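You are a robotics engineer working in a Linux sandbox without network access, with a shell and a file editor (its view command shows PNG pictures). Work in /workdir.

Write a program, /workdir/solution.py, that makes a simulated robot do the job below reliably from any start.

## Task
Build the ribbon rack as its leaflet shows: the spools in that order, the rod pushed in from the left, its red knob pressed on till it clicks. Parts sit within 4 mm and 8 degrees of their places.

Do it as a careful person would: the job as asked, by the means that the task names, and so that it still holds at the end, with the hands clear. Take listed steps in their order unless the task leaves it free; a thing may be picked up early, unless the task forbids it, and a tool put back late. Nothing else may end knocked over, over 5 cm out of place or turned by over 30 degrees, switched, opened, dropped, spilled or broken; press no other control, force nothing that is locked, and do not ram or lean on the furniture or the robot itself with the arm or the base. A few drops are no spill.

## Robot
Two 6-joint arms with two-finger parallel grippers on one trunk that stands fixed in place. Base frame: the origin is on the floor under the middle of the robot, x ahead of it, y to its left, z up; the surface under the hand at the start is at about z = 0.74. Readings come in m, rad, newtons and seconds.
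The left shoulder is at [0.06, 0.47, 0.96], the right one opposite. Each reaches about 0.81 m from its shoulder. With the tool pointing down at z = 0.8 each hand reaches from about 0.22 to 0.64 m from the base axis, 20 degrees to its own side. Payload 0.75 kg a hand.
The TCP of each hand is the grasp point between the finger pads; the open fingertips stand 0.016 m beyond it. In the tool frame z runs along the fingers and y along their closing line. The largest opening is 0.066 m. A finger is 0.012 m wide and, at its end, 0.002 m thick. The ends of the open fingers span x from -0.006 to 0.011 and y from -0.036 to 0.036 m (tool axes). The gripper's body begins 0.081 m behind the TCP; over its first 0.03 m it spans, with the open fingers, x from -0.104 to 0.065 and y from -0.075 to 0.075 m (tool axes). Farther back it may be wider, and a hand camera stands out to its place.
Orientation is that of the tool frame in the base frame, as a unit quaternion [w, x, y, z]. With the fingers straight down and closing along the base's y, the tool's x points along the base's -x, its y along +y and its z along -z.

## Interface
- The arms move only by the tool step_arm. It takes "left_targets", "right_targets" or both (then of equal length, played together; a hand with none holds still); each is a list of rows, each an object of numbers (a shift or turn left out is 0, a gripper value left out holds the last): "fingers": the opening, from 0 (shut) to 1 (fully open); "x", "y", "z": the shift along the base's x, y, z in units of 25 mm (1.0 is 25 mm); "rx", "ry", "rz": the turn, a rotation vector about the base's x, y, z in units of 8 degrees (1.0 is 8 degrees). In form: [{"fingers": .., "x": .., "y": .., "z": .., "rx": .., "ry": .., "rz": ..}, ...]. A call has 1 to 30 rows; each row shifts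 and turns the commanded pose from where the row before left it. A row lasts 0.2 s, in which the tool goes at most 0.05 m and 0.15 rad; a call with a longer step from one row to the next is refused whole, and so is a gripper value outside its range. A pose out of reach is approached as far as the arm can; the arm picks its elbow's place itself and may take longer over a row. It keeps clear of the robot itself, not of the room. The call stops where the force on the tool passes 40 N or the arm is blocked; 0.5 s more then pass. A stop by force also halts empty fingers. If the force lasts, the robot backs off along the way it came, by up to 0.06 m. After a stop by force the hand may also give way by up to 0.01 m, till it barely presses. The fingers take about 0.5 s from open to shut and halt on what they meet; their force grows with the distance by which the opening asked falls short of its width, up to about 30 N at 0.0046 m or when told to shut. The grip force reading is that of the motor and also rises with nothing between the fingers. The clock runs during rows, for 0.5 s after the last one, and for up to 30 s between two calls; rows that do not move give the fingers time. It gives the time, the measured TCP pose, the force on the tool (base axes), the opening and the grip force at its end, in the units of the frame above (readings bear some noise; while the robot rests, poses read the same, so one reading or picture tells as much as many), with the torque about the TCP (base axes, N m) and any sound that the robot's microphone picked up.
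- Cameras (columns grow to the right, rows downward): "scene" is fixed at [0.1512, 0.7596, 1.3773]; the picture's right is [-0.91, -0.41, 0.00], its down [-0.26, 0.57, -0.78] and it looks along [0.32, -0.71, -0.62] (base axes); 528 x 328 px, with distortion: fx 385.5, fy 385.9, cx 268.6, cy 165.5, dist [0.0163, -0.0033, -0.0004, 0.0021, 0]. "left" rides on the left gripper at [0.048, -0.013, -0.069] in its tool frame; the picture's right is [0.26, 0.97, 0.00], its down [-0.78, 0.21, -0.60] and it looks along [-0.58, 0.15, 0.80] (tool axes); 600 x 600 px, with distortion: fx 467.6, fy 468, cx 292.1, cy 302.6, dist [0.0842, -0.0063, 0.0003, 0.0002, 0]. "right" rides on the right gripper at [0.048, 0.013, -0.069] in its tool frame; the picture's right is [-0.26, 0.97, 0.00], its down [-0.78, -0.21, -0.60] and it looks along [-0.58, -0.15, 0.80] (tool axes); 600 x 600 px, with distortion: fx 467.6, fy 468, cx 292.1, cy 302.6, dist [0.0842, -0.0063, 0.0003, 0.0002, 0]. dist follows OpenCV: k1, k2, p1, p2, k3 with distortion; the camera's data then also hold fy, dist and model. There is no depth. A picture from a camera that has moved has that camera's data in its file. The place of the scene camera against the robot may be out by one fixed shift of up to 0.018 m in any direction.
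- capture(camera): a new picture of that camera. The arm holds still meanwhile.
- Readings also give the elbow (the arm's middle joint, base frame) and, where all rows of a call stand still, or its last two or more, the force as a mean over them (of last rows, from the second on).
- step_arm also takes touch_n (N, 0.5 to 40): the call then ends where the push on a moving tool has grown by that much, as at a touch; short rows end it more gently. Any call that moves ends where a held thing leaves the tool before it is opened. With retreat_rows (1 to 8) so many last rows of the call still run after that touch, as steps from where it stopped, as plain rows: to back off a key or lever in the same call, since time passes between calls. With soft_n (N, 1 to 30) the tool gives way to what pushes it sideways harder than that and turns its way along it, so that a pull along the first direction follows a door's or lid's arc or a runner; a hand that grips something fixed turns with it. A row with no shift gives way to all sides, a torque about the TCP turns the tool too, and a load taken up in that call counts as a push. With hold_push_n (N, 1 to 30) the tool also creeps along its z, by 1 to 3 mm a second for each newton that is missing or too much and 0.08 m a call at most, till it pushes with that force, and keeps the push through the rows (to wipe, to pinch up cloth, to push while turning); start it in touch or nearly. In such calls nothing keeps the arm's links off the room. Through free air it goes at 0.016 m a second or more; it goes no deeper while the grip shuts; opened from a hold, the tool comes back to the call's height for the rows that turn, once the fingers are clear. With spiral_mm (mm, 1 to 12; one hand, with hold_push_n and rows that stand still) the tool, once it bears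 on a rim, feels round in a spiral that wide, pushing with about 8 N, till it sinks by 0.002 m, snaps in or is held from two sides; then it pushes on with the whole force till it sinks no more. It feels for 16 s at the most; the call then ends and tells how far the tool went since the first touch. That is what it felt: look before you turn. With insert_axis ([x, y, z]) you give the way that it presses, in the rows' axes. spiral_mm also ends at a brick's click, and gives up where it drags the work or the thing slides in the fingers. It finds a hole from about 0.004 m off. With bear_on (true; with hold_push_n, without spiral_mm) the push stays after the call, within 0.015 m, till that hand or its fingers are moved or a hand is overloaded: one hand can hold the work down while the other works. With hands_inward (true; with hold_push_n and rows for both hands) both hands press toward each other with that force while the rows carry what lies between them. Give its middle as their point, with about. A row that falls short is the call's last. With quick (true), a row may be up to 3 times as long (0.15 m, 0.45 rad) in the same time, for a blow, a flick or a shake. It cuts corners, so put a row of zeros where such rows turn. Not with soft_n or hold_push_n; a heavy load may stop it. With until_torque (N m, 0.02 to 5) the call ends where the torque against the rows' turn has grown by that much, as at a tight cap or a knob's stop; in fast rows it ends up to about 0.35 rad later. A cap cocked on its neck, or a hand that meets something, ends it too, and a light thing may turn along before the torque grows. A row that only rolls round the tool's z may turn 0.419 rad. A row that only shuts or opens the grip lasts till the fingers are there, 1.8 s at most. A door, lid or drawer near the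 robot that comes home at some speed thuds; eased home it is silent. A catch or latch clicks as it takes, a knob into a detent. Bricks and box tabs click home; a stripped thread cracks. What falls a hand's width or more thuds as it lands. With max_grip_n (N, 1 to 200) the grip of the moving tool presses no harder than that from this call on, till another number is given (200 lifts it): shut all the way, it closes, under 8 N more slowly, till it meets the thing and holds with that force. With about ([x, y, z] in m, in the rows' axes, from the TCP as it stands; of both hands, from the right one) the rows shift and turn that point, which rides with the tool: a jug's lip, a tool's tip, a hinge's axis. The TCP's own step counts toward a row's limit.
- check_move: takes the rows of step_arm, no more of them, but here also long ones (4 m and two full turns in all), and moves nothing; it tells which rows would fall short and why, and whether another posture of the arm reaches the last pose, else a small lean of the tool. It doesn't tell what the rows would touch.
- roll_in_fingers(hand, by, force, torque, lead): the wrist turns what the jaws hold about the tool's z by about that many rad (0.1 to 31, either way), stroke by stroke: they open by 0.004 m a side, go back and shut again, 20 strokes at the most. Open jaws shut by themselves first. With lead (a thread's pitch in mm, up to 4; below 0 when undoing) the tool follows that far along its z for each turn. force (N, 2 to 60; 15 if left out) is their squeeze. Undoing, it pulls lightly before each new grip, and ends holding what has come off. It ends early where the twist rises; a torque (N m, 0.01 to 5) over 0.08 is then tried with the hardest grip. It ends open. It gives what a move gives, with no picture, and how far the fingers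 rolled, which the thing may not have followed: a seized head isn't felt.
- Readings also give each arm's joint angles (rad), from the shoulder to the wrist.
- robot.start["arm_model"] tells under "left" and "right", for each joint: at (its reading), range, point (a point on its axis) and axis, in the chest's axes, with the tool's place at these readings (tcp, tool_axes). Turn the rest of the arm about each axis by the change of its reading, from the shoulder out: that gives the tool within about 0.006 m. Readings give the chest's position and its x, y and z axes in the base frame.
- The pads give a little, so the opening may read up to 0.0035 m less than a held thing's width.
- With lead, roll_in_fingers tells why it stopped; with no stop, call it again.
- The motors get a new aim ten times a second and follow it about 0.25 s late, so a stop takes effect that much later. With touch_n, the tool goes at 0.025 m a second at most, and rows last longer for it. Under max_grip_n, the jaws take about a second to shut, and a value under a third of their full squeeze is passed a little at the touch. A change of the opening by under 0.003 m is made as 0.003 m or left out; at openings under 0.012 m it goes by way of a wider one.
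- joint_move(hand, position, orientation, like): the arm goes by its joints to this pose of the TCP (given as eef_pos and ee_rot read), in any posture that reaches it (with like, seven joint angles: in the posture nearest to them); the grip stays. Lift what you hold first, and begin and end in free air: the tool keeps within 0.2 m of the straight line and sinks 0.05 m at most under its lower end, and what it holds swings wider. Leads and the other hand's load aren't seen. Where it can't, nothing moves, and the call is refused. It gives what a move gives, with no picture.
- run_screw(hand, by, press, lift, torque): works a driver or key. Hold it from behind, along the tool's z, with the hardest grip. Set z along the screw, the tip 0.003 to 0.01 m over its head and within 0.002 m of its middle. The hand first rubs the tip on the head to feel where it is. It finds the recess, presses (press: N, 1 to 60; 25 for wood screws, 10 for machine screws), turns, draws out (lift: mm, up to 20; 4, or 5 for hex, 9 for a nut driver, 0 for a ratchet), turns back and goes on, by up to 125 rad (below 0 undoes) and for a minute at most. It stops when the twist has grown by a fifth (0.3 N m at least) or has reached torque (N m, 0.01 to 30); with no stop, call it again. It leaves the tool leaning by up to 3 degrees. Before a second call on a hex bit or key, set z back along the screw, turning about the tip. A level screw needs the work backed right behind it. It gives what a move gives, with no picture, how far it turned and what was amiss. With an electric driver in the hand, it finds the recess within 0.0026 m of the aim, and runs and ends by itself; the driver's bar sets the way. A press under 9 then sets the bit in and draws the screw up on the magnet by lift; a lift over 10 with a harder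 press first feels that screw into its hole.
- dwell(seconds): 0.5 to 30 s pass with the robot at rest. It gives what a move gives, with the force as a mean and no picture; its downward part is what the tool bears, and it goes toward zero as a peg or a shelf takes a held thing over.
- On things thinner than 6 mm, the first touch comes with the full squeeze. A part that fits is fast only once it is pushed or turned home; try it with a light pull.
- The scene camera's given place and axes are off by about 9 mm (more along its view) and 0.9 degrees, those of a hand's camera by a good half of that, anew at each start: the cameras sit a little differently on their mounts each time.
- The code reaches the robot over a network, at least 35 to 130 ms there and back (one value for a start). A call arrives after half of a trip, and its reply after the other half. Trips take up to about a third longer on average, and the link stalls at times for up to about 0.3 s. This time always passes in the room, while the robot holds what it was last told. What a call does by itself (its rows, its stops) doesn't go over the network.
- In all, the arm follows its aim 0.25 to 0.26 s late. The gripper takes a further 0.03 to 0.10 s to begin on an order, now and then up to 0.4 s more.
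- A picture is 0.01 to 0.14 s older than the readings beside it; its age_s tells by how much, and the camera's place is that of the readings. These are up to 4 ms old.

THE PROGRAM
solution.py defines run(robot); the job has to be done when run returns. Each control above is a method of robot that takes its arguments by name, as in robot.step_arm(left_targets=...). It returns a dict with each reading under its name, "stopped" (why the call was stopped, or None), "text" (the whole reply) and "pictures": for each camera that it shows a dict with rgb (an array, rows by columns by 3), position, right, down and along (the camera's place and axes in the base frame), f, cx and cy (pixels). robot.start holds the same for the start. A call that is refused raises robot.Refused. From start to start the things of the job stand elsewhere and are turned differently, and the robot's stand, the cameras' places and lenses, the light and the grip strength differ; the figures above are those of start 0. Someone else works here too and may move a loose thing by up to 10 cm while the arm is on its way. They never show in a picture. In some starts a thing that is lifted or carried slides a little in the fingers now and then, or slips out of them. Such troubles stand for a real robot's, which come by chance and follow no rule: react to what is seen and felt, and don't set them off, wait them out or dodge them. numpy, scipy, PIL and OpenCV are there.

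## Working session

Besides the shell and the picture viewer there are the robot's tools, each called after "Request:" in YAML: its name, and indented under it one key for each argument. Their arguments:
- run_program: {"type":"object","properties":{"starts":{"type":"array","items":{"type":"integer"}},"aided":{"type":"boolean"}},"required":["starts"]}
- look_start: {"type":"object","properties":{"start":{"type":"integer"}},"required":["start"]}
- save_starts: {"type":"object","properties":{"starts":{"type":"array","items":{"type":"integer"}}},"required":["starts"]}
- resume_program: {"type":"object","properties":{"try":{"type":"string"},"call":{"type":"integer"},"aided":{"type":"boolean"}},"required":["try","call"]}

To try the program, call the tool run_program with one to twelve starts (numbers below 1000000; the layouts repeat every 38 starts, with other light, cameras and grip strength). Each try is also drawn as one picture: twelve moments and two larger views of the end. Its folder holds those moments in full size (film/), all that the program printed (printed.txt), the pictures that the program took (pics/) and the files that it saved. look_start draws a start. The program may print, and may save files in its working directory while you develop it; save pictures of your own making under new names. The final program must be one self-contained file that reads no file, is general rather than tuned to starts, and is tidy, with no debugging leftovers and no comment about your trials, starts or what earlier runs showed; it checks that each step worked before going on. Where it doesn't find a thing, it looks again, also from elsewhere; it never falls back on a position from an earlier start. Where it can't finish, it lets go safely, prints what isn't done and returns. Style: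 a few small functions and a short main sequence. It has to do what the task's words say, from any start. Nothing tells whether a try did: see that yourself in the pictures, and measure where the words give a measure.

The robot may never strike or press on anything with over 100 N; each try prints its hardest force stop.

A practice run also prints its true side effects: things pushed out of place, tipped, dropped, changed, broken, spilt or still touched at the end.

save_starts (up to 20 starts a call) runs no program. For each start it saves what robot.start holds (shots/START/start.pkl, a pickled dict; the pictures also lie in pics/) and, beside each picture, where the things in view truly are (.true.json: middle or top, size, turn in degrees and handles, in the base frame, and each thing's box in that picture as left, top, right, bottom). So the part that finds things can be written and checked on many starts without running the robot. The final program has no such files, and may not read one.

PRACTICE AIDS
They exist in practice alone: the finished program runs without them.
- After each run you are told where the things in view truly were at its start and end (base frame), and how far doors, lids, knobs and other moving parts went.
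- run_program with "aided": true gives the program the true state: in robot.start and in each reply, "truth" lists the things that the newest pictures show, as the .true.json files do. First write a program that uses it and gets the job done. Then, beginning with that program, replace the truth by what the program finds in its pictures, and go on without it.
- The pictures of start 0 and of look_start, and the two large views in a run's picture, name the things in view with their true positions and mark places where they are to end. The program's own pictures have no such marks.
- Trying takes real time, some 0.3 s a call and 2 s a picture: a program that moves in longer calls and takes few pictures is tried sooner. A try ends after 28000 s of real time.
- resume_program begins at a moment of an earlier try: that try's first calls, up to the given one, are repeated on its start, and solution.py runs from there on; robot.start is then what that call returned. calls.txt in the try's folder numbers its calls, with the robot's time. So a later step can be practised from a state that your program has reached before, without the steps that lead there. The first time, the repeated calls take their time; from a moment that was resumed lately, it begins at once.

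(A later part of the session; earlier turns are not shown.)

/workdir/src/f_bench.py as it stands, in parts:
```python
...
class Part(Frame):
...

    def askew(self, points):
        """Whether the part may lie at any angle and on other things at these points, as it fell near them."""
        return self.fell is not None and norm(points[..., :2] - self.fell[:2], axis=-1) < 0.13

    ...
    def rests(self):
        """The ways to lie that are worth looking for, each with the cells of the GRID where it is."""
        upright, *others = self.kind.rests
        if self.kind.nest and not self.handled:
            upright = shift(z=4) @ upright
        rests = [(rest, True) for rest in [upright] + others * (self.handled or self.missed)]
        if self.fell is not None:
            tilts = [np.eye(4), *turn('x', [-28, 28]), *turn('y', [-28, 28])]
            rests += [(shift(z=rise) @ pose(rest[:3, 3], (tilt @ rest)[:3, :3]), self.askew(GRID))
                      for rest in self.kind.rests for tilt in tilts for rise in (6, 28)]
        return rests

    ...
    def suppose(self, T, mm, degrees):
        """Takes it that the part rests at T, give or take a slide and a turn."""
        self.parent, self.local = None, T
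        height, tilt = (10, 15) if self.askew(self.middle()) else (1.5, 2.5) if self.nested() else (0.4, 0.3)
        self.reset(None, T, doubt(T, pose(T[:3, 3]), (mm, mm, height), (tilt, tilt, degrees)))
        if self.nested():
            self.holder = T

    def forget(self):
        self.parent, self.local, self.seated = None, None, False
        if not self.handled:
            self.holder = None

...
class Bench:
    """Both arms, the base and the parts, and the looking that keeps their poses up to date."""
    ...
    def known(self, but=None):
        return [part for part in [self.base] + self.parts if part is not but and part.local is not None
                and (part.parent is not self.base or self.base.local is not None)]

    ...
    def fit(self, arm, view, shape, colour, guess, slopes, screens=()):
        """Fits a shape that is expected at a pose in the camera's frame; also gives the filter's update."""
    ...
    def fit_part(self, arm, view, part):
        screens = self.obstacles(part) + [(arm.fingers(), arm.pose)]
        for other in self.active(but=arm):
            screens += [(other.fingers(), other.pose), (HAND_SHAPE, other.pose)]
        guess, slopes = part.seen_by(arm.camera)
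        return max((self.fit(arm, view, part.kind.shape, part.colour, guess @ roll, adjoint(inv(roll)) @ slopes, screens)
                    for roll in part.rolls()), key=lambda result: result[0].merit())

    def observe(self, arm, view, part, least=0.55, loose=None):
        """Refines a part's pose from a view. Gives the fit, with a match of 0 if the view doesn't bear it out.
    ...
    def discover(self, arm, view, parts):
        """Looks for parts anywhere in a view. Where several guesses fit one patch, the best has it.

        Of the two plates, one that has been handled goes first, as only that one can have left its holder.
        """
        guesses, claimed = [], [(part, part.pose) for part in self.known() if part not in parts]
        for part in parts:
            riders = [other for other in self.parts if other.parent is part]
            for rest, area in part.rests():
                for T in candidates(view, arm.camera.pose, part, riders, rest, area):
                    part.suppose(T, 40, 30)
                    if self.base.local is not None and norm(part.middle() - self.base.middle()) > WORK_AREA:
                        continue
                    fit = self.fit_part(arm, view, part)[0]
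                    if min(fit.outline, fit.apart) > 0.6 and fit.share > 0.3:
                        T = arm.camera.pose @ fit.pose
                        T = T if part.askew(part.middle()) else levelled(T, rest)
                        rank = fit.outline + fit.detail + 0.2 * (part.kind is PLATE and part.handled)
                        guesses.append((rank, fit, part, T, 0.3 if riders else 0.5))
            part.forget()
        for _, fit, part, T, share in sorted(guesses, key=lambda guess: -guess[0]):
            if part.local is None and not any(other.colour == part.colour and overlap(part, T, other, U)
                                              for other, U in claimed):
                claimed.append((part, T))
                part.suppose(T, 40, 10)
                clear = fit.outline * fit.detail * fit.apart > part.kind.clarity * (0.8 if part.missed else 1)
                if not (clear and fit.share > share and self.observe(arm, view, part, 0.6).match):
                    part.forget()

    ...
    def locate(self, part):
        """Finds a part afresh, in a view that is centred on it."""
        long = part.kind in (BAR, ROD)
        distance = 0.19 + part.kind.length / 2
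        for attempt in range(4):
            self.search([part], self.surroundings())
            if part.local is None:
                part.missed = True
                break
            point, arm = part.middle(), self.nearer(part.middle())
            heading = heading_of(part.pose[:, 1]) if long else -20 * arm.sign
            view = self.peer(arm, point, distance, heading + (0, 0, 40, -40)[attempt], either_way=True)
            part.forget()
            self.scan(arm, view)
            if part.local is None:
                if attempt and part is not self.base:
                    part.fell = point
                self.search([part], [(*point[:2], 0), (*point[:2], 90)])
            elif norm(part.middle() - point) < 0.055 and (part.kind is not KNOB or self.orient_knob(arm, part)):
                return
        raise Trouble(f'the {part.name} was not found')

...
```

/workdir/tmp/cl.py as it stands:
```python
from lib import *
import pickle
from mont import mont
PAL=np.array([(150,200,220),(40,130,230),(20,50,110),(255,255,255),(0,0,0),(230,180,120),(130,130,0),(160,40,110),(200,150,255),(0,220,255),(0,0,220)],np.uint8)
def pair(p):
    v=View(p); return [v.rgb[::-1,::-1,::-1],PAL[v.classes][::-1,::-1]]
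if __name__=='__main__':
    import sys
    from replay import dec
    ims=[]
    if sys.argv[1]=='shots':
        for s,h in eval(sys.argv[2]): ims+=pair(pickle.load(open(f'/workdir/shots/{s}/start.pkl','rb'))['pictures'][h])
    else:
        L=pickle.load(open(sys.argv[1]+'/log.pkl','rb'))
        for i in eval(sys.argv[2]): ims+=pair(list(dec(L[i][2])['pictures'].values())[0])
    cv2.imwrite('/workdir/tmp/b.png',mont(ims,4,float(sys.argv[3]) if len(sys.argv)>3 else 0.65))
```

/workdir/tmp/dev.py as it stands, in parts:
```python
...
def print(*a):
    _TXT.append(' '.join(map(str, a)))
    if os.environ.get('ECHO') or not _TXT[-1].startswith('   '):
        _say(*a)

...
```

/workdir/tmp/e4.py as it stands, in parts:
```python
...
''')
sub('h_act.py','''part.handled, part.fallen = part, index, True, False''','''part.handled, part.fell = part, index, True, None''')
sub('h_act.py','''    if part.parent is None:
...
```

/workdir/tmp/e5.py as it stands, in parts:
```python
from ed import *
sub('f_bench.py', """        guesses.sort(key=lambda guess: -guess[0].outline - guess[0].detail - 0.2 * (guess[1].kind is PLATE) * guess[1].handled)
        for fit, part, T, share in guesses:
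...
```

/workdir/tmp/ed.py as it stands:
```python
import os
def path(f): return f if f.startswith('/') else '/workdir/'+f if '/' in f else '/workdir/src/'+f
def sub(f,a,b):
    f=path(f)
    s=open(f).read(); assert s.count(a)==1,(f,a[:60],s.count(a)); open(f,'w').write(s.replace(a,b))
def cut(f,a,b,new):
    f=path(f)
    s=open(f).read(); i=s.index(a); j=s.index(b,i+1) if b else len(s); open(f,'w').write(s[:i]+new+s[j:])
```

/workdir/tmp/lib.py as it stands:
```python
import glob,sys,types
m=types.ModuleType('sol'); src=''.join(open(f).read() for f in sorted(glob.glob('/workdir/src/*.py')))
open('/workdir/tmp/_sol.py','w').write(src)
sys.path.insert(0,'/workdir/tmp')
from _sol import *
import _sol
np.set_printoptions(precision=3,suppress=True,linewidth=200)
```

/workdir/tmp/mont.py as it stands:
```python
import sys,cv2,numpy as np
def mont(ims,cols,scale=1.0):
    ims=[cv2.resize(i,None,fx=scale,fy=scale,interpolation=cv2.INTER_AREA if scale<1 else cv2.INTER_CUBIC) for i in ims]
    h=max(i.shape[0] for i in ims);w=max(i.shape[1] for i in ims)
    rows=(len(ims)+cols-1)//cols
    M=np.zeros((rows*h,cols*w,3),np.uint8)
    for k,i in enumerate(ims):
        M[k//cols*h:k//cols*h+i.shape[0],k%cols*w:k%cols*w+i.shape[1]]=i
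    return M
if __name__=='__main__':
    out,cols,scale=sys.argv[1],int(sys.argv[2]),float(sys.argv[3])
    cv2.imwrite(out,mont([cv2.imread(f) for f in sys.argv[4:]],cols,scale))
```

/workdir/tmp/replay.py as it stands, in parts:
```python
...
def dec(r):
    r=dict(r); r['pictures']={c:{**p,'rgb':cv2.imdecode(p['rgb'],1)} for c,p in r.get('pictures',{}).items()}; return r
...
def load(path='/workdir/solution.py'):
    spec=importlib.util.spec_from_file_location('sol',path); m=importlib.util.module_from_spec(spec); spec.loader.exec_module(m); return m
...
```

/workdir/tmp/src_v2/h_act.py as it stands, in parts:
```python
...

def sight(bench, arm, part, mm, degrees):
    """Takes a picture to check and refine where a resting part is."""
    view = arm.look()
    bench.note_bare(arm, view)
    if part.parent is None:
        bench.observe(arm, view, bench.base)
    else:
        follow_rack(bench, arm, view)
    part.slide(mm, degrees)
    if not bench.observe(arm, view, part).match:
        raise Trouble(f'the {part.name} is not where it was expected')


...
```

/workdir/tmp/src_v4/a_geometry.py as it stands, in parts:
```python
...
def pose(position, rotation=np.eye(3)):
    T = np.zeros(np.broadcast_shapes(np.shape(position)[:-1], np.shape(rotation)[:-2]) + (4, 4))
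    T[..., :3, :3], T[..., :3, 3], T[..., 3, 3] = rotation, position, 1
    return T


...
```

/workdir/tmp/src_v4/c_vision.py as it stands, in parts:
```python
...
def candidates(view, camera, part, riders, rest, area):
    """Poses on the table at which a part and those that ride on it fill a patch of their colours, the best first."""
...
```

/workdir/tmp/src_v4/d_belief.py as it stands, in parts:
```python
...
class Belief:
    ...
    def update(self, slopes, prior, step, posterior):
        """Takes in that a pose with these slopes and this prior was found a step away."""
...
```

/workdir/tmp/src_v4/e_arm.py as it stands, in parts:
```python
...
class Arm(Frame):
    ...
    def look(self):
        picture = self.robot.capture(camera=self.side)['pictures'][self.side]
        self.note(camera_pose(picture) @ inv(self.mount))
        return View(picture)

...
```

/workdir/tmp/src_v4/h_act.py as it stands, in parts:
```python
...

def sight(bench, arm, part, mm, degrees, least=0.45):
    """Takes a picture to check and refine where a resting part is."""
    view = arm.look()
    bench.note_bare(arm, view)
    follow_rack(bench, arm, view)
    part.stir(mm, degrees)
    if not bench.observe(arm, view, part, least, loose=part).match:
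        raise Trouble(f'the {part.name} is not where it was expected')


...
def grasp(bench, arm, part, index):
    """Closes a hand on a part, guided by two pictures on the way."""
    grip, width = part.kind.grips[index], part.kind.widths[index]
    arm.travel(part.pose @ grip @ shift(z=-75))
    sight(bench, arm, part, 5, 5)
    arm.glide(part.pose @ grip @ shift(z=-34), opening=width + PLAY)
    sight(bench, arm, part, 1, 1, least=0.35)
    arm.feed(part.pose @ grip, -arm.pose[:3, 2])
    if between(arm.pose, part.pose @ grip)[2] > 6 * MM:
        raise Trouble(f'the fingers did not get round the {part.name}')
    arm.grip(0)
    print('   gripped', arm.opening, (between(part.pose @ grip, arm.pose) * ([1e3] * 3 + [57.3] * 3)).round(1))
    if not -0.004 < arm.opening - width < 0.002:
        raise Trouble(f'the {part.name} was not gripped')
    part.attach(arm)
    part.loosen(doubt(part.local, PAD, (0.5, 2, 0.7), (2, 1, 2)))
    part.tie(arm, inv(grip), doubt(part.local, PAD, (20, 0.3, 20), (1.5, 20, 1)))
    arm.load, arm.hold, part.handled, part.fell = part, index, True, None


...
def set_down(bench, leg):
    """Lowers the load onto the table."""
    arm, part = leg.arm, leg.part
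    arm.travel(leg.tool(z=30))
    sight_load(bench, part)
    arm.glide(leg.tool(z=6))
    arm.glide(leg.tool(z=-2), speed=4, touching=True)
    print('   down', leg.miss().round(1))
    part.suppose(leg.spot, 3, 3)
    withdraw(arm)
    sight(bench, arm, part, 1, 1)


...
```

View /workdir/runs/028_start1098/film.png

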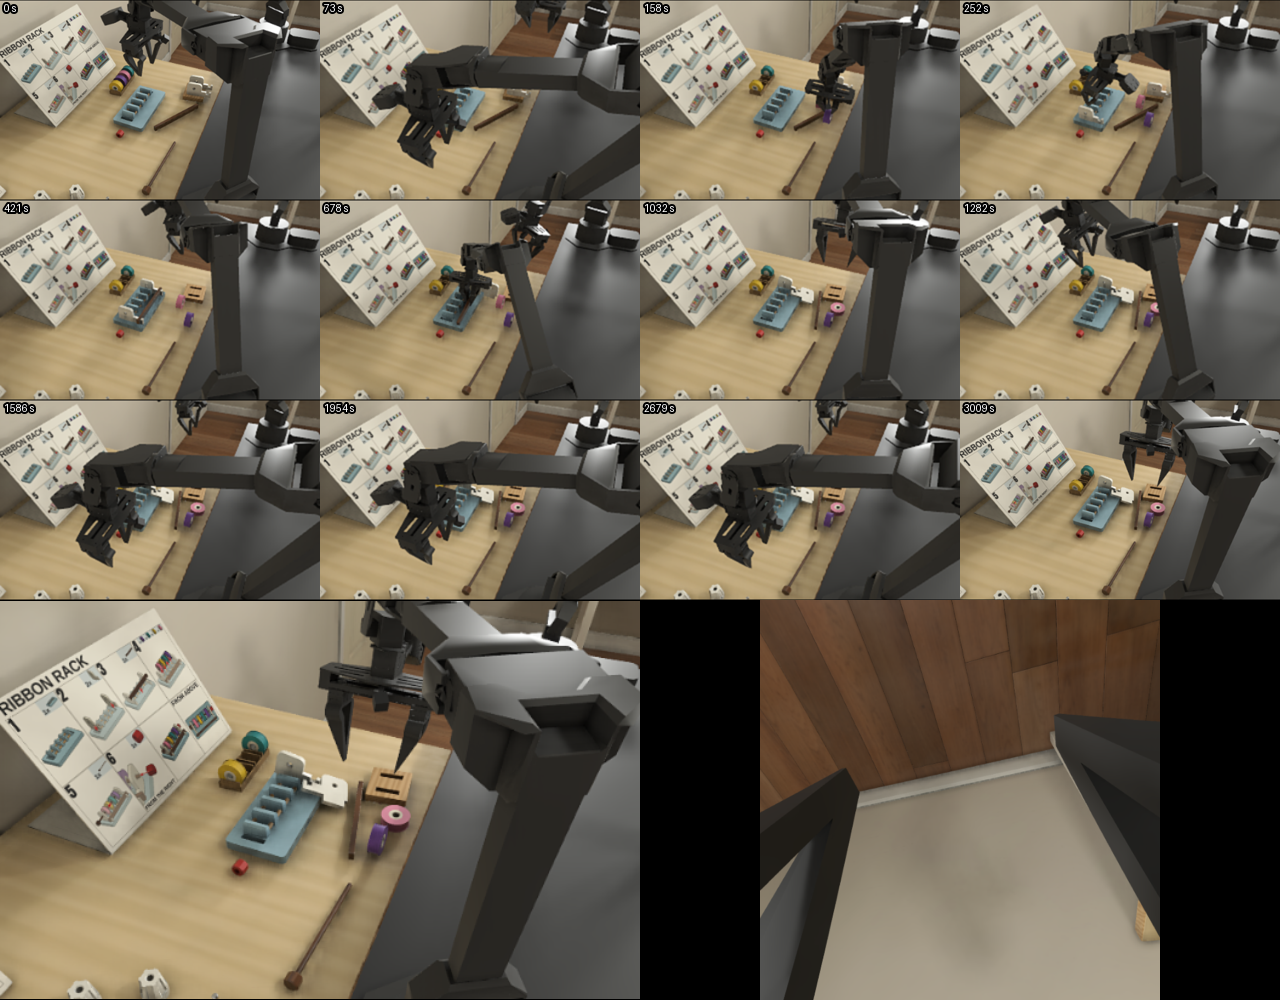

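```bash
cd /workdir; for r in 1097 1064; do echo "#### $r"; grep -B12 -A22 -E "Trouble: the (measuring bar|knob) is not where" runs/028_start$r/log.txt | grep -E "==|measuring bar|rod  |knob|Trouble|leg" | cut -c1-185; done; grep -B14 -A3 "did not get round" runs/028_start1100/log.txt | cut -c1-185
```

```text
#### 1097
   ov36 #154 l knob             ok m 1.00 d 0.96 sh 1.00 su 0 step [-0.   0.   0.   0.  -0.   0.1] at [434.2 214.  750.9] yaw 46.5 ERR [-4.8  1.  -0.1] (yaw 118.0 tilt 90)
   ov36 #154 l measuring bar    ok m 1.00 d 1.00 sh 1.00 su 0 step [ 0.1  1.2 -2.9 -4.9 -0.8  0.1] at [255.3  19.4 737.5] yaw -94.6 ERR [ -2.7   0.4 -11.5] (yaw 84.0 tilt 0)
   ov37 #156 l measuring bar    ok m 0.94 d 0.95 sh 1.00 su 0 step [ 0.   0.  -0.2 -0.1 -0.6 -0. ] at [255.7  20.3 746.6] yaw -96.6 ERR [-2.3  1.3 -2.4] (yaw 84.0 tilt 0)
   leg measuring bar left 5.8 True
   == grasp #156 t=311 left measuring bar w 0.01 tcp [250. -36. 763.] yaw -95 tilt 11 lean -6
   ov38 #158 l measuring bar    NO m 0.41 d 0.58 sh 0.42 su 0 step [-1.6 -1.5 -0.7 -0.3 -0.1 -0.4] at [255.7  20.3 746.6] yaw -96.6 ERR [-2.3  1.3 -2.4] (yaw 84.0 tilt 0)
Trouble: the measuring bar is not where it was expected
   == recover #158 t=345 
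   == verify #160 t=348 
   == locate #163 t=354 measuring bar
   ov41 #165 l measuring bar    ok m 0.87 d 0.91 sh 1.00 su 0 step [ 0.1 -0.3 -2.   1.8 -2.3  0. ] at [252.7  20.  754. ] yaw -95.6 ERR [-5.3  1.   5. ] (yaw 84.0 tilt 0)
   leg measuring bar left 3.9 True
   == grasp #165 t=359 left measuring bar w 0.01 tcp [253.  16. 769.] yaw -95 tilt 6 lean -4
   ov42 #167 l measuring bar    ok m 0.90 d 0.94 sh 0.66 su 1 step [-0.9 -0.1  0.2 -0.4 -2.2 -0.5] at [253.5  19.9 754.4] yaw -96.0 ERR [-4.5  0.9  5.4] (yaw 84.0 tilt 0)
   ov43 #169 l measuring bar    ok m 0.96 d 0.97 sh 0.45 su 1 step [-0.4  0.1 -1.1  0.5 -0.5 -0.1] at [254.1  19.8 753.5] yaw -96.2 ERR [-3.9  0.8  4.5] (yaw 84.0 tilt 0)
#### 1064
   ov37 #189 l knob             ok m 0.80 d 1.00 sh 0.12 su 0 step [ 0.1 -0.2  0.1 -0.  -0.   0. ] at [448.6 241.6 750.9] yaw -75.3 ERR [-3.4  1.6 -0.1] (yaw 175.0 tilt 90)
   ov37 #189 l measuring bar    ok m 0.97 d 0.98 sh 1.00 su 1 step [ 0.  -0.  -0.  -0.1 -0.4  0. ] at [366.8  52.8 749. ] yaw 111.2 ERR [-3.2  2.8  0. ] (yaw 111.0 tilt 0)
   leg measuring bar left 0.0 False
   == grasp #189 t=295 left measuring bar w 0.01 tcp [367.  51. 761.] yaw -69 tilt 15 lean 0
   ov38 #191 l measuring bar    NO m 0.43 d 0.58 sh 0.61 su 0 step [-0.1  0.7 -0.1  0.  -0.   0.7] at [366.9  52.8 749. ] yaw 111.3 ERR [-3.1  2.8  0. ] (yaw 111.0 tilt 0)
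Trouble: the measuring bar is not where it was expected
   == recover #191 t=301 
   == verify #193 t=304 
   == locate #194 t=304 measuring bar
   ov40 #196 l knob             ok m 0.78 d 0.98 sh 0.28 su 0 step [ 0.1 -0.1  0.  -0.  -0.  -0.1] at [448.3 241.9 750.9] yaw -75.3 ERR [-3.7  1.9 -0.1] (yaw 175.0 tilt 90)
   ov40 #196 l measuring bar    ok m 0.98 d 0.99 sh 1.00 su 1 step [-0.   0.  -0.  -0.  -0.4 -0. ] at [366.8  53.  749. ] yaw 111.3 ERR [-3.2  3.   0. ] (yaw 111.0 tilt 0)
   leg measuring bar left 0.0 False
   == grasp #196 t=308 left measuring bar w 0.01 tcp [367.  52. 761.] yaw -69 tilt 15 lean 0
   ov41 #198 l measuring bar    ok m 0.45 d 0.54 sh 0.59 su 0 step [ 0.   0.7 -0.1  0.  -0.   0.7] at [366.5  53.7 749. ] yaw 112.0 ERR [-3.5  3.7 -0. ] (yaw 111.0 tilt 0)
   ov42 #200 l measuring bar    ok m 0.61 d 0.81 sh 0.67 su 1 step [ 0.1 -0.5 -0.4 -0.   0.2 -0.5] at [366.7  53.4 748.9] yaw 111.5 ERR [-3.3  3.4 -0.1] (yaw 111.0 tilt 0)
   ov149 #748 l rod              ok m 0.70 d 0.80 sh 0.33 su 0 step [ 0.  -0.1  0.1  0.  -0.  -0. ] at [504.4 100.6 791.4] yaw 89.7 ERR [-2.6  3.6  0.4] (yaw 0.0 tilt 90)
   ov149 #748 l knob             ok m 0.95 d 0.95 sh 1.00 su 0 step [0.  0.2 0.1 0.  0.  0.6] at [449.6 243.7 751. ] yaw 103.2 ERR [-2.4  3.7  0. ] (yaw 175.0 tilt 90)
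   ov150 #750 l measuring bar    ok m 0.73 d 0.88 sh 0.30 su 0 step [ 0.  -0.1  0.1  0.1  0.3  0.1] at [453.3  96.7 775.9] yaw 89.9 ERR [-1.7  3.7 -0.1] (yaw 90.0 tilt 0)
   ov150 #750 l rod              ok m 0.86 d 0.88 sh 0.15 su 0 step [ 0.  0.  0. -0. -0. -0.] at [504.5 100.5 791.5] yaw 89.8 ERR [-2.5  3.5  0.5] (yaw 0.0 tilt 90)
   ov150 #750 l knob             NO m 0.00 d 0.00 sh 1.00 su 0 step [0. 0. 0. 0. 0. 0.] at [449.7 243.7 751. ] yaw 103.2 ERR [-79.3 -46.3   0. ] (yaw -177.0 tilt 90)
Trouble: the knob is not where it was expected
   == recover #750 t=1082 
   == verify #756 t=1090 
   ov151 #757 l measuring bar    ok m 0.67 d 0.87 sh 0.87 su 2 step [ 0.3 -0.6  0.4  0.3  1.6  0.3] at [453.2  96.3 776.3] yaw 90.2 ERR [-1.8  3.3  0.3] (yaw 90.0 tilt 0)
   lies measuring bar [ 0.9 -1.3 -0.3  0.2  1.2  0.4]
   ov151 #757 l rod              ok m 0.67 d 0.79 sh 0.32 su 0 step [ 0.   0.  -0.1 -0.   0.  -0. ] at [504.1 100.7 791.5] yaw 89.7 ERR [-2.9  3.7  0.5] (yaw 0.0 tilt 90)
   == locate #757 t=1090 knob
   feed [-5.9 -0.5 28.4]
   feed [-4.6 -1.3 26.6]
   feed [-3.3 -2.1 25.4]
   feed [-2.4 -0.4 23.3]
   feed [-3.  -0.8 21.9]
   feed [-3.1 -0.9 19.6]
   feed [-3.4 -0.7 16.9]
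   feed [-2.1  0.1 14. ]
   feed [-1.5 -0.2 10.5]
   feed [-2.3  2.   6.7]
   feed [-2.   1.5  6.7]
   feed [-1.6  0.4  6.8]
   feed [-1.4  0.   6.7]
   feed [-1.2 -0.7  6.5]
Trouble: the fingers did not get round the measuring bar
   == recover #206 t=338 
   == verify #212 t=345 
   ov40 #213 l base             ok m 1.00 d 0.99 sh 0.15 su 0 step [ 0.4 -0.5 -0.2  0.1 -0.  -0. ] at [437.   44.2 762.3] yaw 89.6 ERR [-6.  -0.8  0.3] (yaw -90.0 tilt 0)
```

```bash
cd /workdir; grep -n -A32 "== locate.*measuring bar" runs/028_start1097/log.txt | head -40 | grep -E "==|ov" | cut -c1-170; python3 - <<'EOF'
import cv2,sys
sys.path.insert(0,'tmp')
from mont import mont
ims=[cv2.imread(f'runs/028_start1097/ov_{i:03d}.jpg') for i in (31,32,33,34,35,37,38)]+[cv2.imread(f'runs/028_start1064/ov_{i:03d}.jpg') for i in (38,)]
cv2.imwrite('tmp/a.png',mont(ims,4,0.65))
EOF
```

```text
202:   == locate #145 t=244 measuring bar
203-   ov33 #148 l base             ok m 0.98 d 0.94 sh 0.40 su 0 step [-0.1  0.1  0.7  0.  -0.1 -0.1] at [387.1  46.5 762. ] yaw 89.9 ERR [-5.9  1.5  0. ] (yaw -90.0 til
204-   ov33 #148 l left end plate   ok m 0.94 d 0.71 sh 0.30 su 0 step [ 0.4  0.  -0.2  0.  -0.2  0. ] at [380.8 131.3 778.8] yaw 89.8 ERR [-6.2  1.3 -0.2] (yaw -90.0 til
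205-   ov33 #148 l right end plate  ok m 1.00 d 0.92 sh 0.34 su 0 step [ 0.2 -0.1  0.  -0.1 -0.1  0.1] at [380.8 -38.8 778.9] yaw 89.8 ERR [-6.2  1.2 -0.1] (yaw -90.0 til
206-   ov33 #148 l yellow spool     ok m 1.00 d 0.83 sh 0.35 su 0 step [-0.1  0.1  0.1  0.   0.  -0. ] at [ 429.3 -121.2  772.4] yaw -103.5 ERR [-7.7  1.8  1.4] (yaw 167.
207-   ov33 #148 l purple spool     ok m 0.76 d 0.84 sh 0.65 su 0 step [ 0.2  0.2  0.1  0.1 -0.  -0. ] at [ 421.5 -155.4  771.9] yaw -104.4 ERR [-7.5  2.6  0.9] (yaw 167.
208-   ov34 #150 l base             ok m 1.00 d 0.85 sh 0.90 su 1 step [-1.1 -1.3  1.5 -0.1 -0.1 -0.2] at [387.4  46.5 762. ] yaw 89.9 ERR [-5.6  1.5  0. ] (yaw -90.0 til
209-   ov34 #150 l left end plate   ok m 1.00 d 0.94 sh 0.73 su 0 step [ 0.   0.   0.2  0.  -0.1 -0. ] at [381.1 131.3 778.9] yaw 89.8 ERR [-5.9  1.3 -0.1] (yaw -90.0 til
210-   ov34 #150 l right end plate  ok m 1.00 d 1.00 sh 0.67 su 0 step [-0.1  0.1 -0.1  0.1 -0.2  0.2] at [381.1 -38.8 778.8] yaw 90.0 ERR [-5.9  1.2 -0.2] (yaw -90.0 til
211-   ov34 #150 l knob             ok m 1.00 d 0.88 sh 1.00 su 1 step [-0.6  0.   0.3  0.1  0.   0. ] at [434.  214.  750.9] yaw 46.5 ERR [-5.   1.  -0.1] (yaw 118.0 til
212-   ov34 #150 l measuring bar    ok m 0.90 d 0.94 sh 1.00 su 0 step [ 0.   0.  -0.2  0.  -0.1  0. ] at [252.5  20.  748.9] yaw -96.0 ERR [-5.5  1.  -0.1] (yaw 84.0 til
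213-   ov35 #152 l base             ok m 0.97 d 0.96 sh 0.40 su 0 step [ 0.5  1.2 -0.6  0.1 -0.   0.1] at [387.8  46.1 762. ] yaw 89.9 ERR [-5.2  1.1  0. ] (yaw -90.0 til
214-   ov35 #152 l left end plate   ok m 0.94 d 0.77 sh 0.30 su 0 step [ 0.1  0.  -0.   0.  -0.  -0. ] at [381.5 131.  778.8] yaw 89.8 ERR [-5.5  1.  -0.2] (yaw -90.0 til
215-   ov35 #152 l right end plate  ok m 1.00 d 0.94 sh 0.35 su 0 step [ 0.2  0.   0.1 -0.   0.   0. ] at [381.5 -39.1 778.8] yaw 89.9 ERR [-5.5  0.9 -0.2] (yaw -90.0 til
216-   ov35 #152 l yellow spool     ok m 1.00 d 0.82 sh 0.37 su 0 step [ 0.   0.   0.1  0.   0.  -0. ] at [ 429.7 -121.4  772.5] yaw -103.5 ERR [-7.3  1.6  1.5] (yaw 167.
217-   ov35 #152 l purple spool     ok m 0.92 d 0.86 sh 0.66 su 0 step [ 0.1  0.1  0.2  0.   0.  -0. ] at [ 421.9 -155.5  772. ] yaw -104.5 ERR [-7.1  2.5  1. ] (yaw 167.
218-   ov36 #154 l base             ok m 1.00 d 0.85 sh 0.90 su 0 step [-0.5 -0.9  0.6 -0.1 -0.  -0.1] at [387.8  46.1 762. ] yaw 89.9 ERR [-5.2  1.1 -0. ] (yaw -90.0 til
219-   ov36 #154 l left end plate   ok m 0.99 d 0.90 sh 0.72 su 0 step [-0.  0.  0. -0. -0. -0.] at [381.6 131.  778.7] yaw 89.8 ERR [-5.4  1.  -0.3] (yaw -90.0 tilt 0)
220-   ov36 #154 l right end plate  ok m 0.99 d 1.00 sh 0.67 su 0 step [-0.1  0.1 -0.1  0.  -0.   0.1] at [381.6 -39.  778.7] yaw 90.0 ERR [-5.4  1.  -0.3] (yaw -90.0 til
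221-   ov36 #154 l knob             ok m 1.00 d 0.96 sh 1.00 su 0 step [-0.   0.   0.   0.  -0.   0.1] at [434.2 214.  750.9] yaw 46.5 ERR [-4.8  1.  -0.1] (yaw 118.0 til
222-   ov36 #154 l measuring bar    ok m 1.00 d 1.00 sh 1.00 su 0 step [ 0.1  1.2 -2.9 -4.9 -0.8  0.1] at [255.3  19.4 737.5] yaw -94.6 ERR [ -2.7   0.4 -11.5] (yaw 84.0 
223-   ov37 #156 l base             ok m 0.99 d 0.93 sh 0.47 su 0 step [-0.1  0.9 -0.7  0.1  0.1  0.1] at [387.9  46.  762. ] yaw 89.9 ERR [-5.1  1.  -0. ] (yaw -90.0 til
224-   ov37 #156 l left end plate   ok m 1.00 d 0.81 sh 0.28 su 0 step [ 0.1 -0.  -0.  -0.  -0.   0. ] at [381.7 130.9 778.7] yaw 89.8 ERR [-5.3  0.9 -0.3] (yaw -90.0 til
225-   ov37 #156 l right end plate  ok m 0.99 d 0.95 sh 0.72 su 0 step [ 0.1  0.  -0.1  0.   0.1  0. ] at [381.7 -39.1 778.7] yaw 90.0 ERR [-5.3  0.9 -0.3] (yaw -90.0 til
226-   ov37 #156 l yellow spool     ok m 0.93 d 0.85 sh 0.42 su 1 step [-0.2 -0.3 -0.1 -0.  -0.   0.2] at [ 429.9 -121.3  772.5] yaw -103.4 ERR [-7.1  1.7  1.5] (yaw 167.
227-   ov37 #156 l measuring bar    ok m 0.94 d 0.95 sh 1.00 su 0 step [ 0.   0.  -0.2 -0.1 -0.6 -0. ] at [255.7  20.3 746.6] yaw -96.6 ERR [-2.3  1.3 -2.4] (yaw 84.0 til
229-   == grasp #156 t=311 left measuring bar w 0.01 tcp [250. -36. 763.] yaw -95 tilt 11 lean -6
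230-   ov38 #158 l base             NO m 1.00 d 0.98 sh 0.05 su 1 step [ 1.1  1.1 -0.3  0.1 -0.   0.1] at [387.9  46.  762. ] yaw 89.9 ERR [-5.1  1.  -0. ] (yaw -90.0 til
231-   ov38 #158 l right end plate  NO m 1.00 d 1.00 sh 0.09 su 1 step [ 1.   1.1 -0.5  0.1 -0.1  0.1] at [381.6 -39.1 778.7] yaw 90.0 ERR [-5.4  0.9 -0.3] (yaw -90.0 til
232-   ov38 #158 l measuring bar    NO m 0.41 d 0.58 sh 0.42 su 0 step [-1.6 -1.5 -0.7 -0.3 -0.1 -0.4] at [255.7  20.3 746.6] yaw -96.6 ERR [-2.3  1.3 -2.4] (yaw 84.0 til
234-   == recover #158 t=345 
242:   == locate #163 t=354 measuring bar
243-   ov41 #165 l base             ok m 0.97 d 0.97 sh 0.40 su 0 step [ 1.1  0.2  0.5  0.  -0.1  0. ] at [387.7  46.1 762. ] yaw 89.8 ERR [-5.3  1.1 -0. ] (yaw -90.0 til
244-   ov41 #165 l left end plate   ok m 0.97 d 0.79 sh 0.32 su 0 step [ 0.  -0.1  0.  -0.1  0.2  0.1] at [381.5 130.9 778.7] yaw 89.7 ERR [-5.5  0.9 -0.3] (yaw -90.0 til
245-   ov41 #165 l right end plate  ok m 0.98 d 0.94 sh 0.38 su 0 step [ 0.1  0.1  0.1 -0.1  0.1  0. ] at [381.4 -39.2 778.7] yaw 90.2 ERR [-5.6  0.8 -0.3] (yaw -90.0 til
246-   ov41 #165 l yellow spool     ok m 0.94 d 0.82 sh 0.41 su 0 step [ 0.1  0.1  0.   0.  -0.  -0. ] at [ 429.9 -121.3  772.5] yaw -103.4 ERR [-7.1  1.7  1.5] (yaw 167.
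247-   ov41 #165 l purple spool     ok m 0.72 d 0.82 sh 0.66 su 0 step [ 0.2  0.2  0.1  0.  -0.  -0. ] at [ 421.9 -155.5  772.1] yaw -104.5 ERR [-7.1  2.5  1.1] (yaw 167.
```

View /workdir/tmp/a.png

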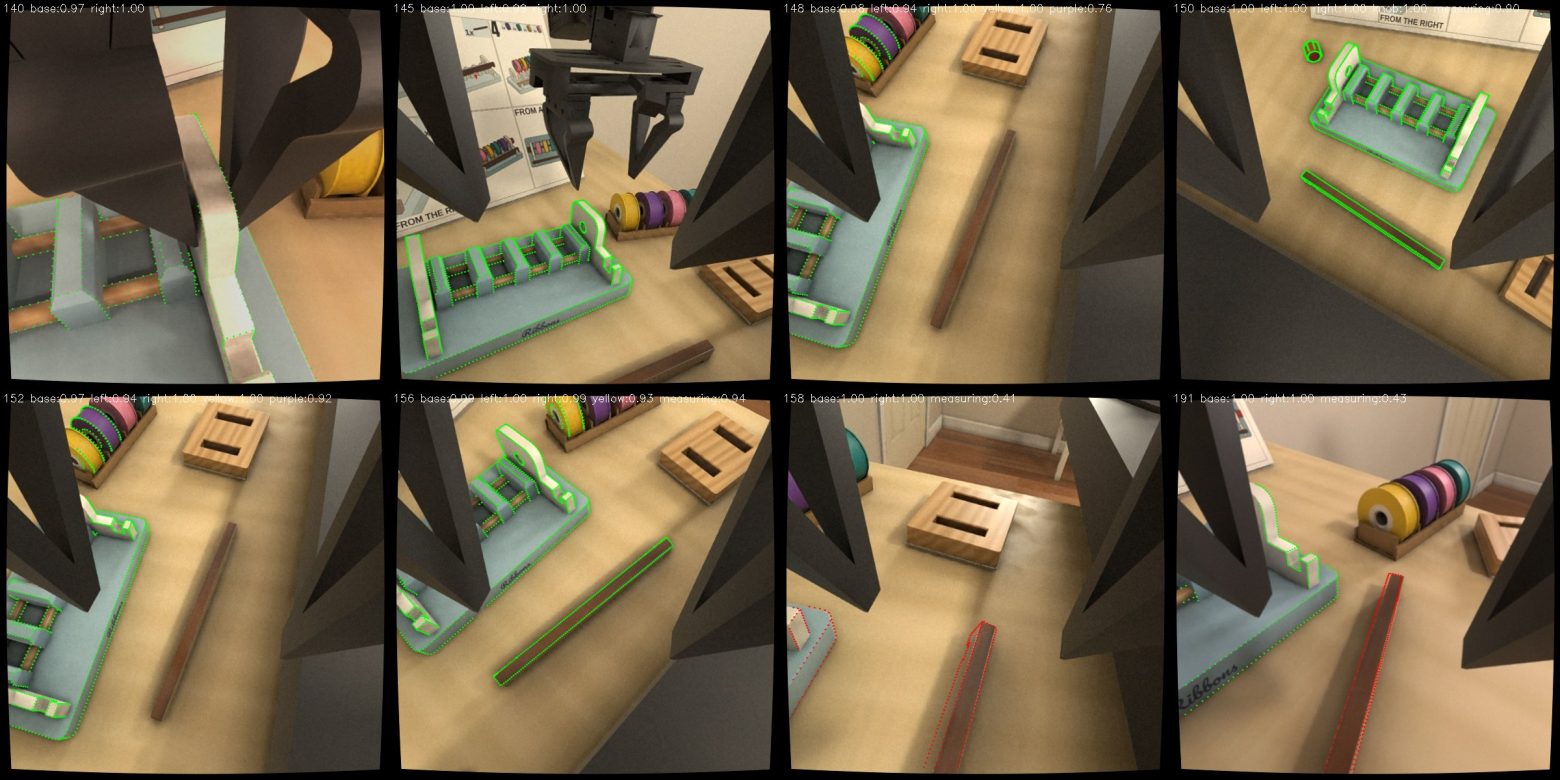

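```bash
cd /workdir/tmp; python3 - <<'EOF'
from cl import *
from replay import dec
ims=[]
for run,idx in [('028_start1097',[148,158]),('028_start1064',[191]),('028_start1072',[62])]:
    L=pickle.load(open(f'/workdir/runs/{run}/log.pkl','rb'))
    for i in idx: ims+=pair(list(dec(L[i][2])['pictures'].values())[0])
cv2.imwrite('/workdir/tmp/b.png',mont(ims,4,0.65))
EOF
```

```text
(no output)
```

View /workdir/tmp/b.png

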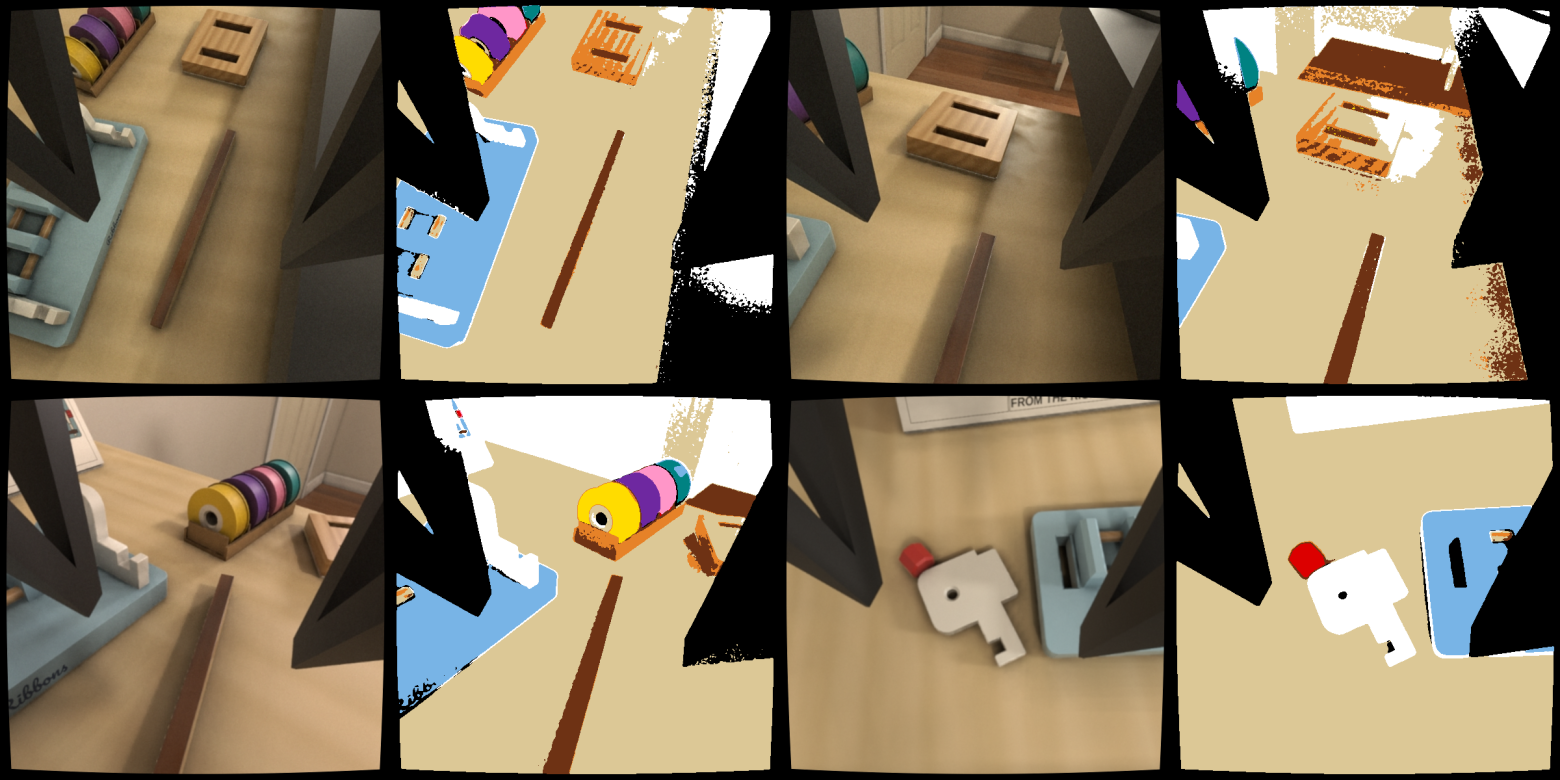

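```bash
cd /workdir/tmp; cat > off.py <<'EOF'
"""offline bench from a checkpoint"""
from lib import *
import pickle,glob,time
from replay import dec
class Fake:
    Refused=Exception
    def __init__(s,L): s.L=L; s.start=dec(L[0][2]); s.i=0
    def capture(s,camera): return dec(s.L[s.i][2])
_C={}
def bench_at(run,i):
    """the bench as of the last checkpoint before call i, and the view of call i"""
    if run not in _C: _C.clear(); _C[run]=pickle.load(open(f'/workdir/runs/{run}/log.pkl','rb'))
    L=_C[run]
    ck=max(f for f in glob.glob(f'/workdir/runs/{run}/ck_*.pkl') if int(f.split('_')[-1][:-4])<i) if i<1000 else None
    ck=max((int(f.split('_')[-1][:-4]),f) for f in glob.glob(f'/workdir/runs/{run}/ck_*.pkl') if int(f.split('_')[-1][:-4])<i)[1]
    r=Fake(L); b=Bench(r); d=pickle.load(open(ck,'rb'))
    fs=[b.left,b.right,b.left.camera,b.right.camera,b.base]+b.parts
    for f,s in zip(fs,d['frames']): f.__dict__.update({k: fs[v[1]] if isinstance(v,tuple) and v[:1]==('frame',) else v for k,v in s.items()})
    b.belief.spread[:],b.bare=d['spread'],d['bare']
    r.i=i; arm=b.left if L[i][1]['camera']=='left' else b.right
    for a in b.arms: a.parked=a is not arm
    return b,arm,arm.look()
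def show(b,arm,view,part,fell=False):
    if not fell: part.fell=None
    for p in b.known():
        if p is not part: b.observe(arm,view,p)
    for n,(rest,area) in enumerate(part.rests()):
        for T in candidates(view,arm.camera.pose,part,[],rest,area):
            part.suppose(T,40,30); f=b.fit_part(arm,view,part)[0]
            print(' rest',n,(T[:3,3]*1e3).round(),'->',((arm.camera.pose@f.pose)[:3,3]*1e3).round(),'outline %.2f detail %.2f apart %.2f share %.2f su %.0f prod %.2f'%(f.outline,f.detail,f.apart,f.share,f.surprise,f.outline*f.detail*f.apart))
    part.forget()
if __name__=='__main__':
    b,arm,view=bench_at(sys.argv[1],int(sys.argv[2]))
    show(b,arm,view,b.parts[int(sys.argv[3])])
EOF
python3 off.py 028_start1097 148 2;python3 off.py 028_start1097 148 7;  echo; python3 off.py 028_start1072 62 0; echo; python3 off.py 028_start1072 72 0
```

```text
 rest 0 [248. -20. 749.] -> [249.  -3. 749.] outline 0.45 detail 0.72 apart 0.98 share 1.00 su 0 prod 0.32
 rest 0 [253.  20. 749.] -> [252.  21. 749.] outline 0.59 detail 0.92 apart 1.00 share 1.00 su 0 prod 0.54
 rest 0 [258.  50. 749.] -> [252.  21. 749.] outline 0.60 detail 0.92 apart 1.00 share 1.00 su 1 prod 0.55
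 rest 0 [248. -53. 749.] -> [245. -38. 749.] outline 0.37 detail 0.67 apart 0.96 share 1.00 su 0 prod 0.24
 rest 0 [260. 110. 751.] -> [264. 111. 751.] outline 0.02 detail 0.60 apart 1.00 share 0.56 su 0 prod 0.01
 rest 0 [240. -68. 751.] -> [250. -70. 751.] outline 0.01 detail 0.45 apart 1.00 share 0.34 su 0 prod 0.00
 rest 0 [255.  47. 751.] -> [258.  46. 751.] outline 0.00 detail 0.40 apart 1.00 share 0.50 su 0 prod 0.00
 rest 0 [250.   5. 751.] -> [257.  32. 751.] outline 0.00 detail 0.19 apart 0.96 share 0.39 su 0 prod 0.00

 rest 0 [378. 112. 787.] -> [384. 111. 787.] outline 0.23 detail 0.22 apart 0.63 share 0.98 su 0 prod 0.03
 rest 0 [380. 107. 787.] -> [381. 106. 787.] outline 0.14 detail 0.10 apart 0.53 share 0.98 su 0 prod 0.01
 rest 0 [370. 112. 787.] -> [367. 111. 787.] outline 0.15 detail 0.17 apart 0.54 share 1.00 su 0 prod 0.01
 rest 0 [373. 100. 787.] -> [375. 103. 787.] outline 0.12 detail 0.10 apart 0.53 share 0.97 su 0 prod 0.01
 rest 0 [365.  85. 787.] -> [360.  85. 787.] outline 0.15 detail 0.15 apart 0.46 share 1.00 su 0 prod 0.01
 rest 1 [403. 102. 745.] -> [401. 100. 745.] outline 0.20 detail 0.24 apart 0.65 share 0.96 su 0 prod 0.03
 rest 1 [388. 122. 745.] -> [388. 122. 746.] outline 0.49 detail 0.42 apart 0.93 share 0.95 su 0 prod 0.19
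 rest 1 [395. 100. 745.] -> [398. 100. 745.] outline 0.46 detail 0.39 apart 0.77 share 0.96 su 1 prod 0.14
 rest 1 [378. 110. 745.] -> [377. 109. 745.] outline 0.20 detail 0.19 apart 0.70 share 0.90 su 0 prod 0.03
 rest 1 [395. 120. 745.] -> [396. 119. 745.] outline 0.21 detail 0.25 apart 0.74 share 0.86 su 0 prod 0.04
 rest 1 [390. 122. 745.] -> [401. 120. 745.] outline 0.15 detail 0.16 apart 0.72 share 0.93 su 1 prod 0.02
 rest 1 [385. 100. 745.] -> [389.  98. 745.] outline 0.09 detail 0.11 apart 0.74 share 0.95 su 1 prod 0.01
 rest 1 [605. 137. 745.] -> [606. 138. 745.] outline 0.33 detail 0.26 apart 0.77 share 0.77 su 0 prod 0.07
 rest 2 [388. 125. 745.] -> [388. 122. 745.] outline 0.89 detail 0.71 apart 0.97 share 0.95 su 0 prod 0.62
 rest 2 [395. 100. 745.] -> [398. 100. 745.] outline 0.41 detail 0.38 apart 0.83 share 0.93 su 0 prod 0.13
 rest 2 [400. 102. 745.] -> [400. 101. 745.] outline 0.18 detail 0.24 apart 0.79 share 0.87 su 1 prod 0.03
 rest 2 [383. 102. 745.] -> [381. 101. 745.] outline 0.16 detail 0.17 apart 0.69 share 0.96 su 0 prod 0.02
 rest 2 [403. 117. 745.] -> [403. 120. 745.] outline 0.17 detail 0.17 apart 0.74 share 0.95 su 0 prod 0.02
 rest 2 [383. 117. 745.] -> [379. 109. 745.] outline 0.17 detail 0.23 apart 0.66 share 0.80 su 0 prod 0.03
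 rest 2 [590. 155. 745.] -> [597. 154. 745.] outline 0.23 detail 0.24 apart 0.59 share 0.79 su 0 prod 0.03
 rest 2 [600. 160. 745.] -> [605. 159. 745.] outline 0.25 detail 0.21 apart 0.68 share 0.79 su 0 prod 0.04

 rest 0 [385. 100. 787.] -> [387. 103. 787.] outline 0.15 detail 0.13 apart 0.62 share 1.00 su 0 prod 0.01
 rest 0 [383. 107. 787.] -> [378. 100. 787.] outline 0.12 detail 0.18 apart 0.46 share 0.96 su 0 prod 0.01
 rest 0 [373.  82. 787.] -> [374.  84. 787.] outline 0.16 detail 0.16 apart 0.68 share 1.00 su 0 prod 0.02
 rest 0 [368.  85. 787.] -> [359.  79. 788.] outline 0.19 detail 0.20 apart 0.64 share 1.00 su 0 prod 0.02
 rest 0 [368. 105. 787.] -> [361. 102. 787.] outline 0.16 detail 0.21 apart 0.65 share 0.97 su 0 prod 0.02
 rest 0 [365.  95. 787.] -> [356.  95. 787.] outline 0.21 detail 0.28 apart 0.48 share 1.00 su 0 prod 0.03
 rest 1 [403. 105. 745.] -> [403. 101. 745.] outline 0.19 detail 0.21 apart 0.65 share 1.00 su 0 prod 0.03
 rest 1 [388. 122. 745.] -> [389. 122. 747.] outline 0.54 detail 0.43 apart 0.92 share 0.95 su 2 prod 0.21
 rest 1 [398. 120. 745.] -> [396. 119. 746.] outline 0.20 detail 0.25 apart 0.74 share 0.85 su 0 prod 0.04
 rest 1 [378. 110. 745.] -> [377. 108. 745.] outline 0.22 detail 0.24 apart 0.66 share 0.90 su 0 prod 0.03
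 rest 1 [398. 100. 745.] -> [392. 103. 745.] outline 0.14 detail 0.14 apart 0.73 share 0.95 su 0 prod 0.01
 rest 1 [390. 122. 745.] -> [392. 122. 745.] outline 0.06 detail 0.17 apart 0.67 share 0.97 su 0 prod 0.01
 rest 1 [385. 100. 745.] -> [389. 101. 745.] outline 0.11 detail 0.15 apart 0.72 share 0.95 su 1 prod 0.01
 rest 2 [388. 125. 745.] -> [389. 122. 747.] outline 0.89 detail 0.70 apart 0.97 share 0.95 su 1 prod 0.60
 rest 2 [400. 100. 745.] -> [398.  99. 747.] outline 0.40 detail 0.33 apart 0.83 share 0.94 su 1 prod 0.11
 rest 2 [403. 102. 745.] -> [402. 105. 744.] outline 0.13 detail 0.15 apart 0.69 share 0.98 su 0 prod 0.01
 rest 2 [403. 117. 745.] -> [404. 120. 745.] outline 0.16 detail 0.16 apart 0.69 share 0.95 su 0 prod 0.02
 rest 2 [380. 105. 745.] -> [381. 100. 745.] outline 0.18 detail 0.18 apart 0.68 share 0.97 su 0 prod 0.02
 rest 2 [383. 117. 745.] -> [379. 109. 745.] outline 0.21 detail 0.21 apart 0.64 share 0.84 su 0 prod 0.03
```

```bash
cd /workdir/tmp; cat > e6.py <<'EOF'
from ed import *
sub('f_bench.py', "if min(fit.outline, fit.apart) > 0.6 and fit.share > 0.3:", "if min(fit.match, fit.apart) > 0.6 and fit.share > 0.3:")
sub('f_bench.py', "part.kind.clarity * (0.8 if part.missed else 1)", "part.kind.clarity * (0.8 if part.strayed() else 1)")
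sub('f_bench.py', "others * (self.handled or self.missed)]", "others * self.strayed()]")
sub('f_bench.py', '''    def askew(self, points):''', '''    def strayed(self):
        """Whether the part may no longer lie the way that it came."""
        return self.handled or self.missed

    def askew(self, points):''')
sub('f_bench.py', """                if attempt and part is not self.base:
                    part.fell = point
""", "")
sub('h_act.py', "def sight(bench, arm, part, mm, degrees, least=0.45):", "def sight(bench, arm, part, mm, degrees):")
sub('h_act.py', "if not bench.observe(arm, view, part, least, loose=part).match:", "if not bench.observe(arm, view, part, 0.35, loose=part).match:")
sub('h_act.py', "sight(bench, arm, part, 1, 1, least=0.35)", "sight(bench, arm, part, 1, 1)")
EOF
python3 e6.py
python3 - <<'EOF'
import pickle,cv2,glob,sys,numpy as np
from mont import mont
ims=[]
for run in sorted(glob.glob('/workdir/runs/028_*')):
    f=sorted(glob.glob(run+'/film/*'))
    ims.append(cv2.imread(f[0]))
print([i.shape for i in ims])
cv2.imwrite('/workdir/tmp/a.png',mont(ims,3,1.0))
EOF
```

```text
[(400, 640, 3), (400, 640, 3), (400, 640, 3), (400, 640, 3), (400, 640, 3), (400, 640, 3), (400, 640, 3), (400, 640, 3), (400, 640, 3), (400, 640, 3), (400, 640, 3), (400, 640, 3)]
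```

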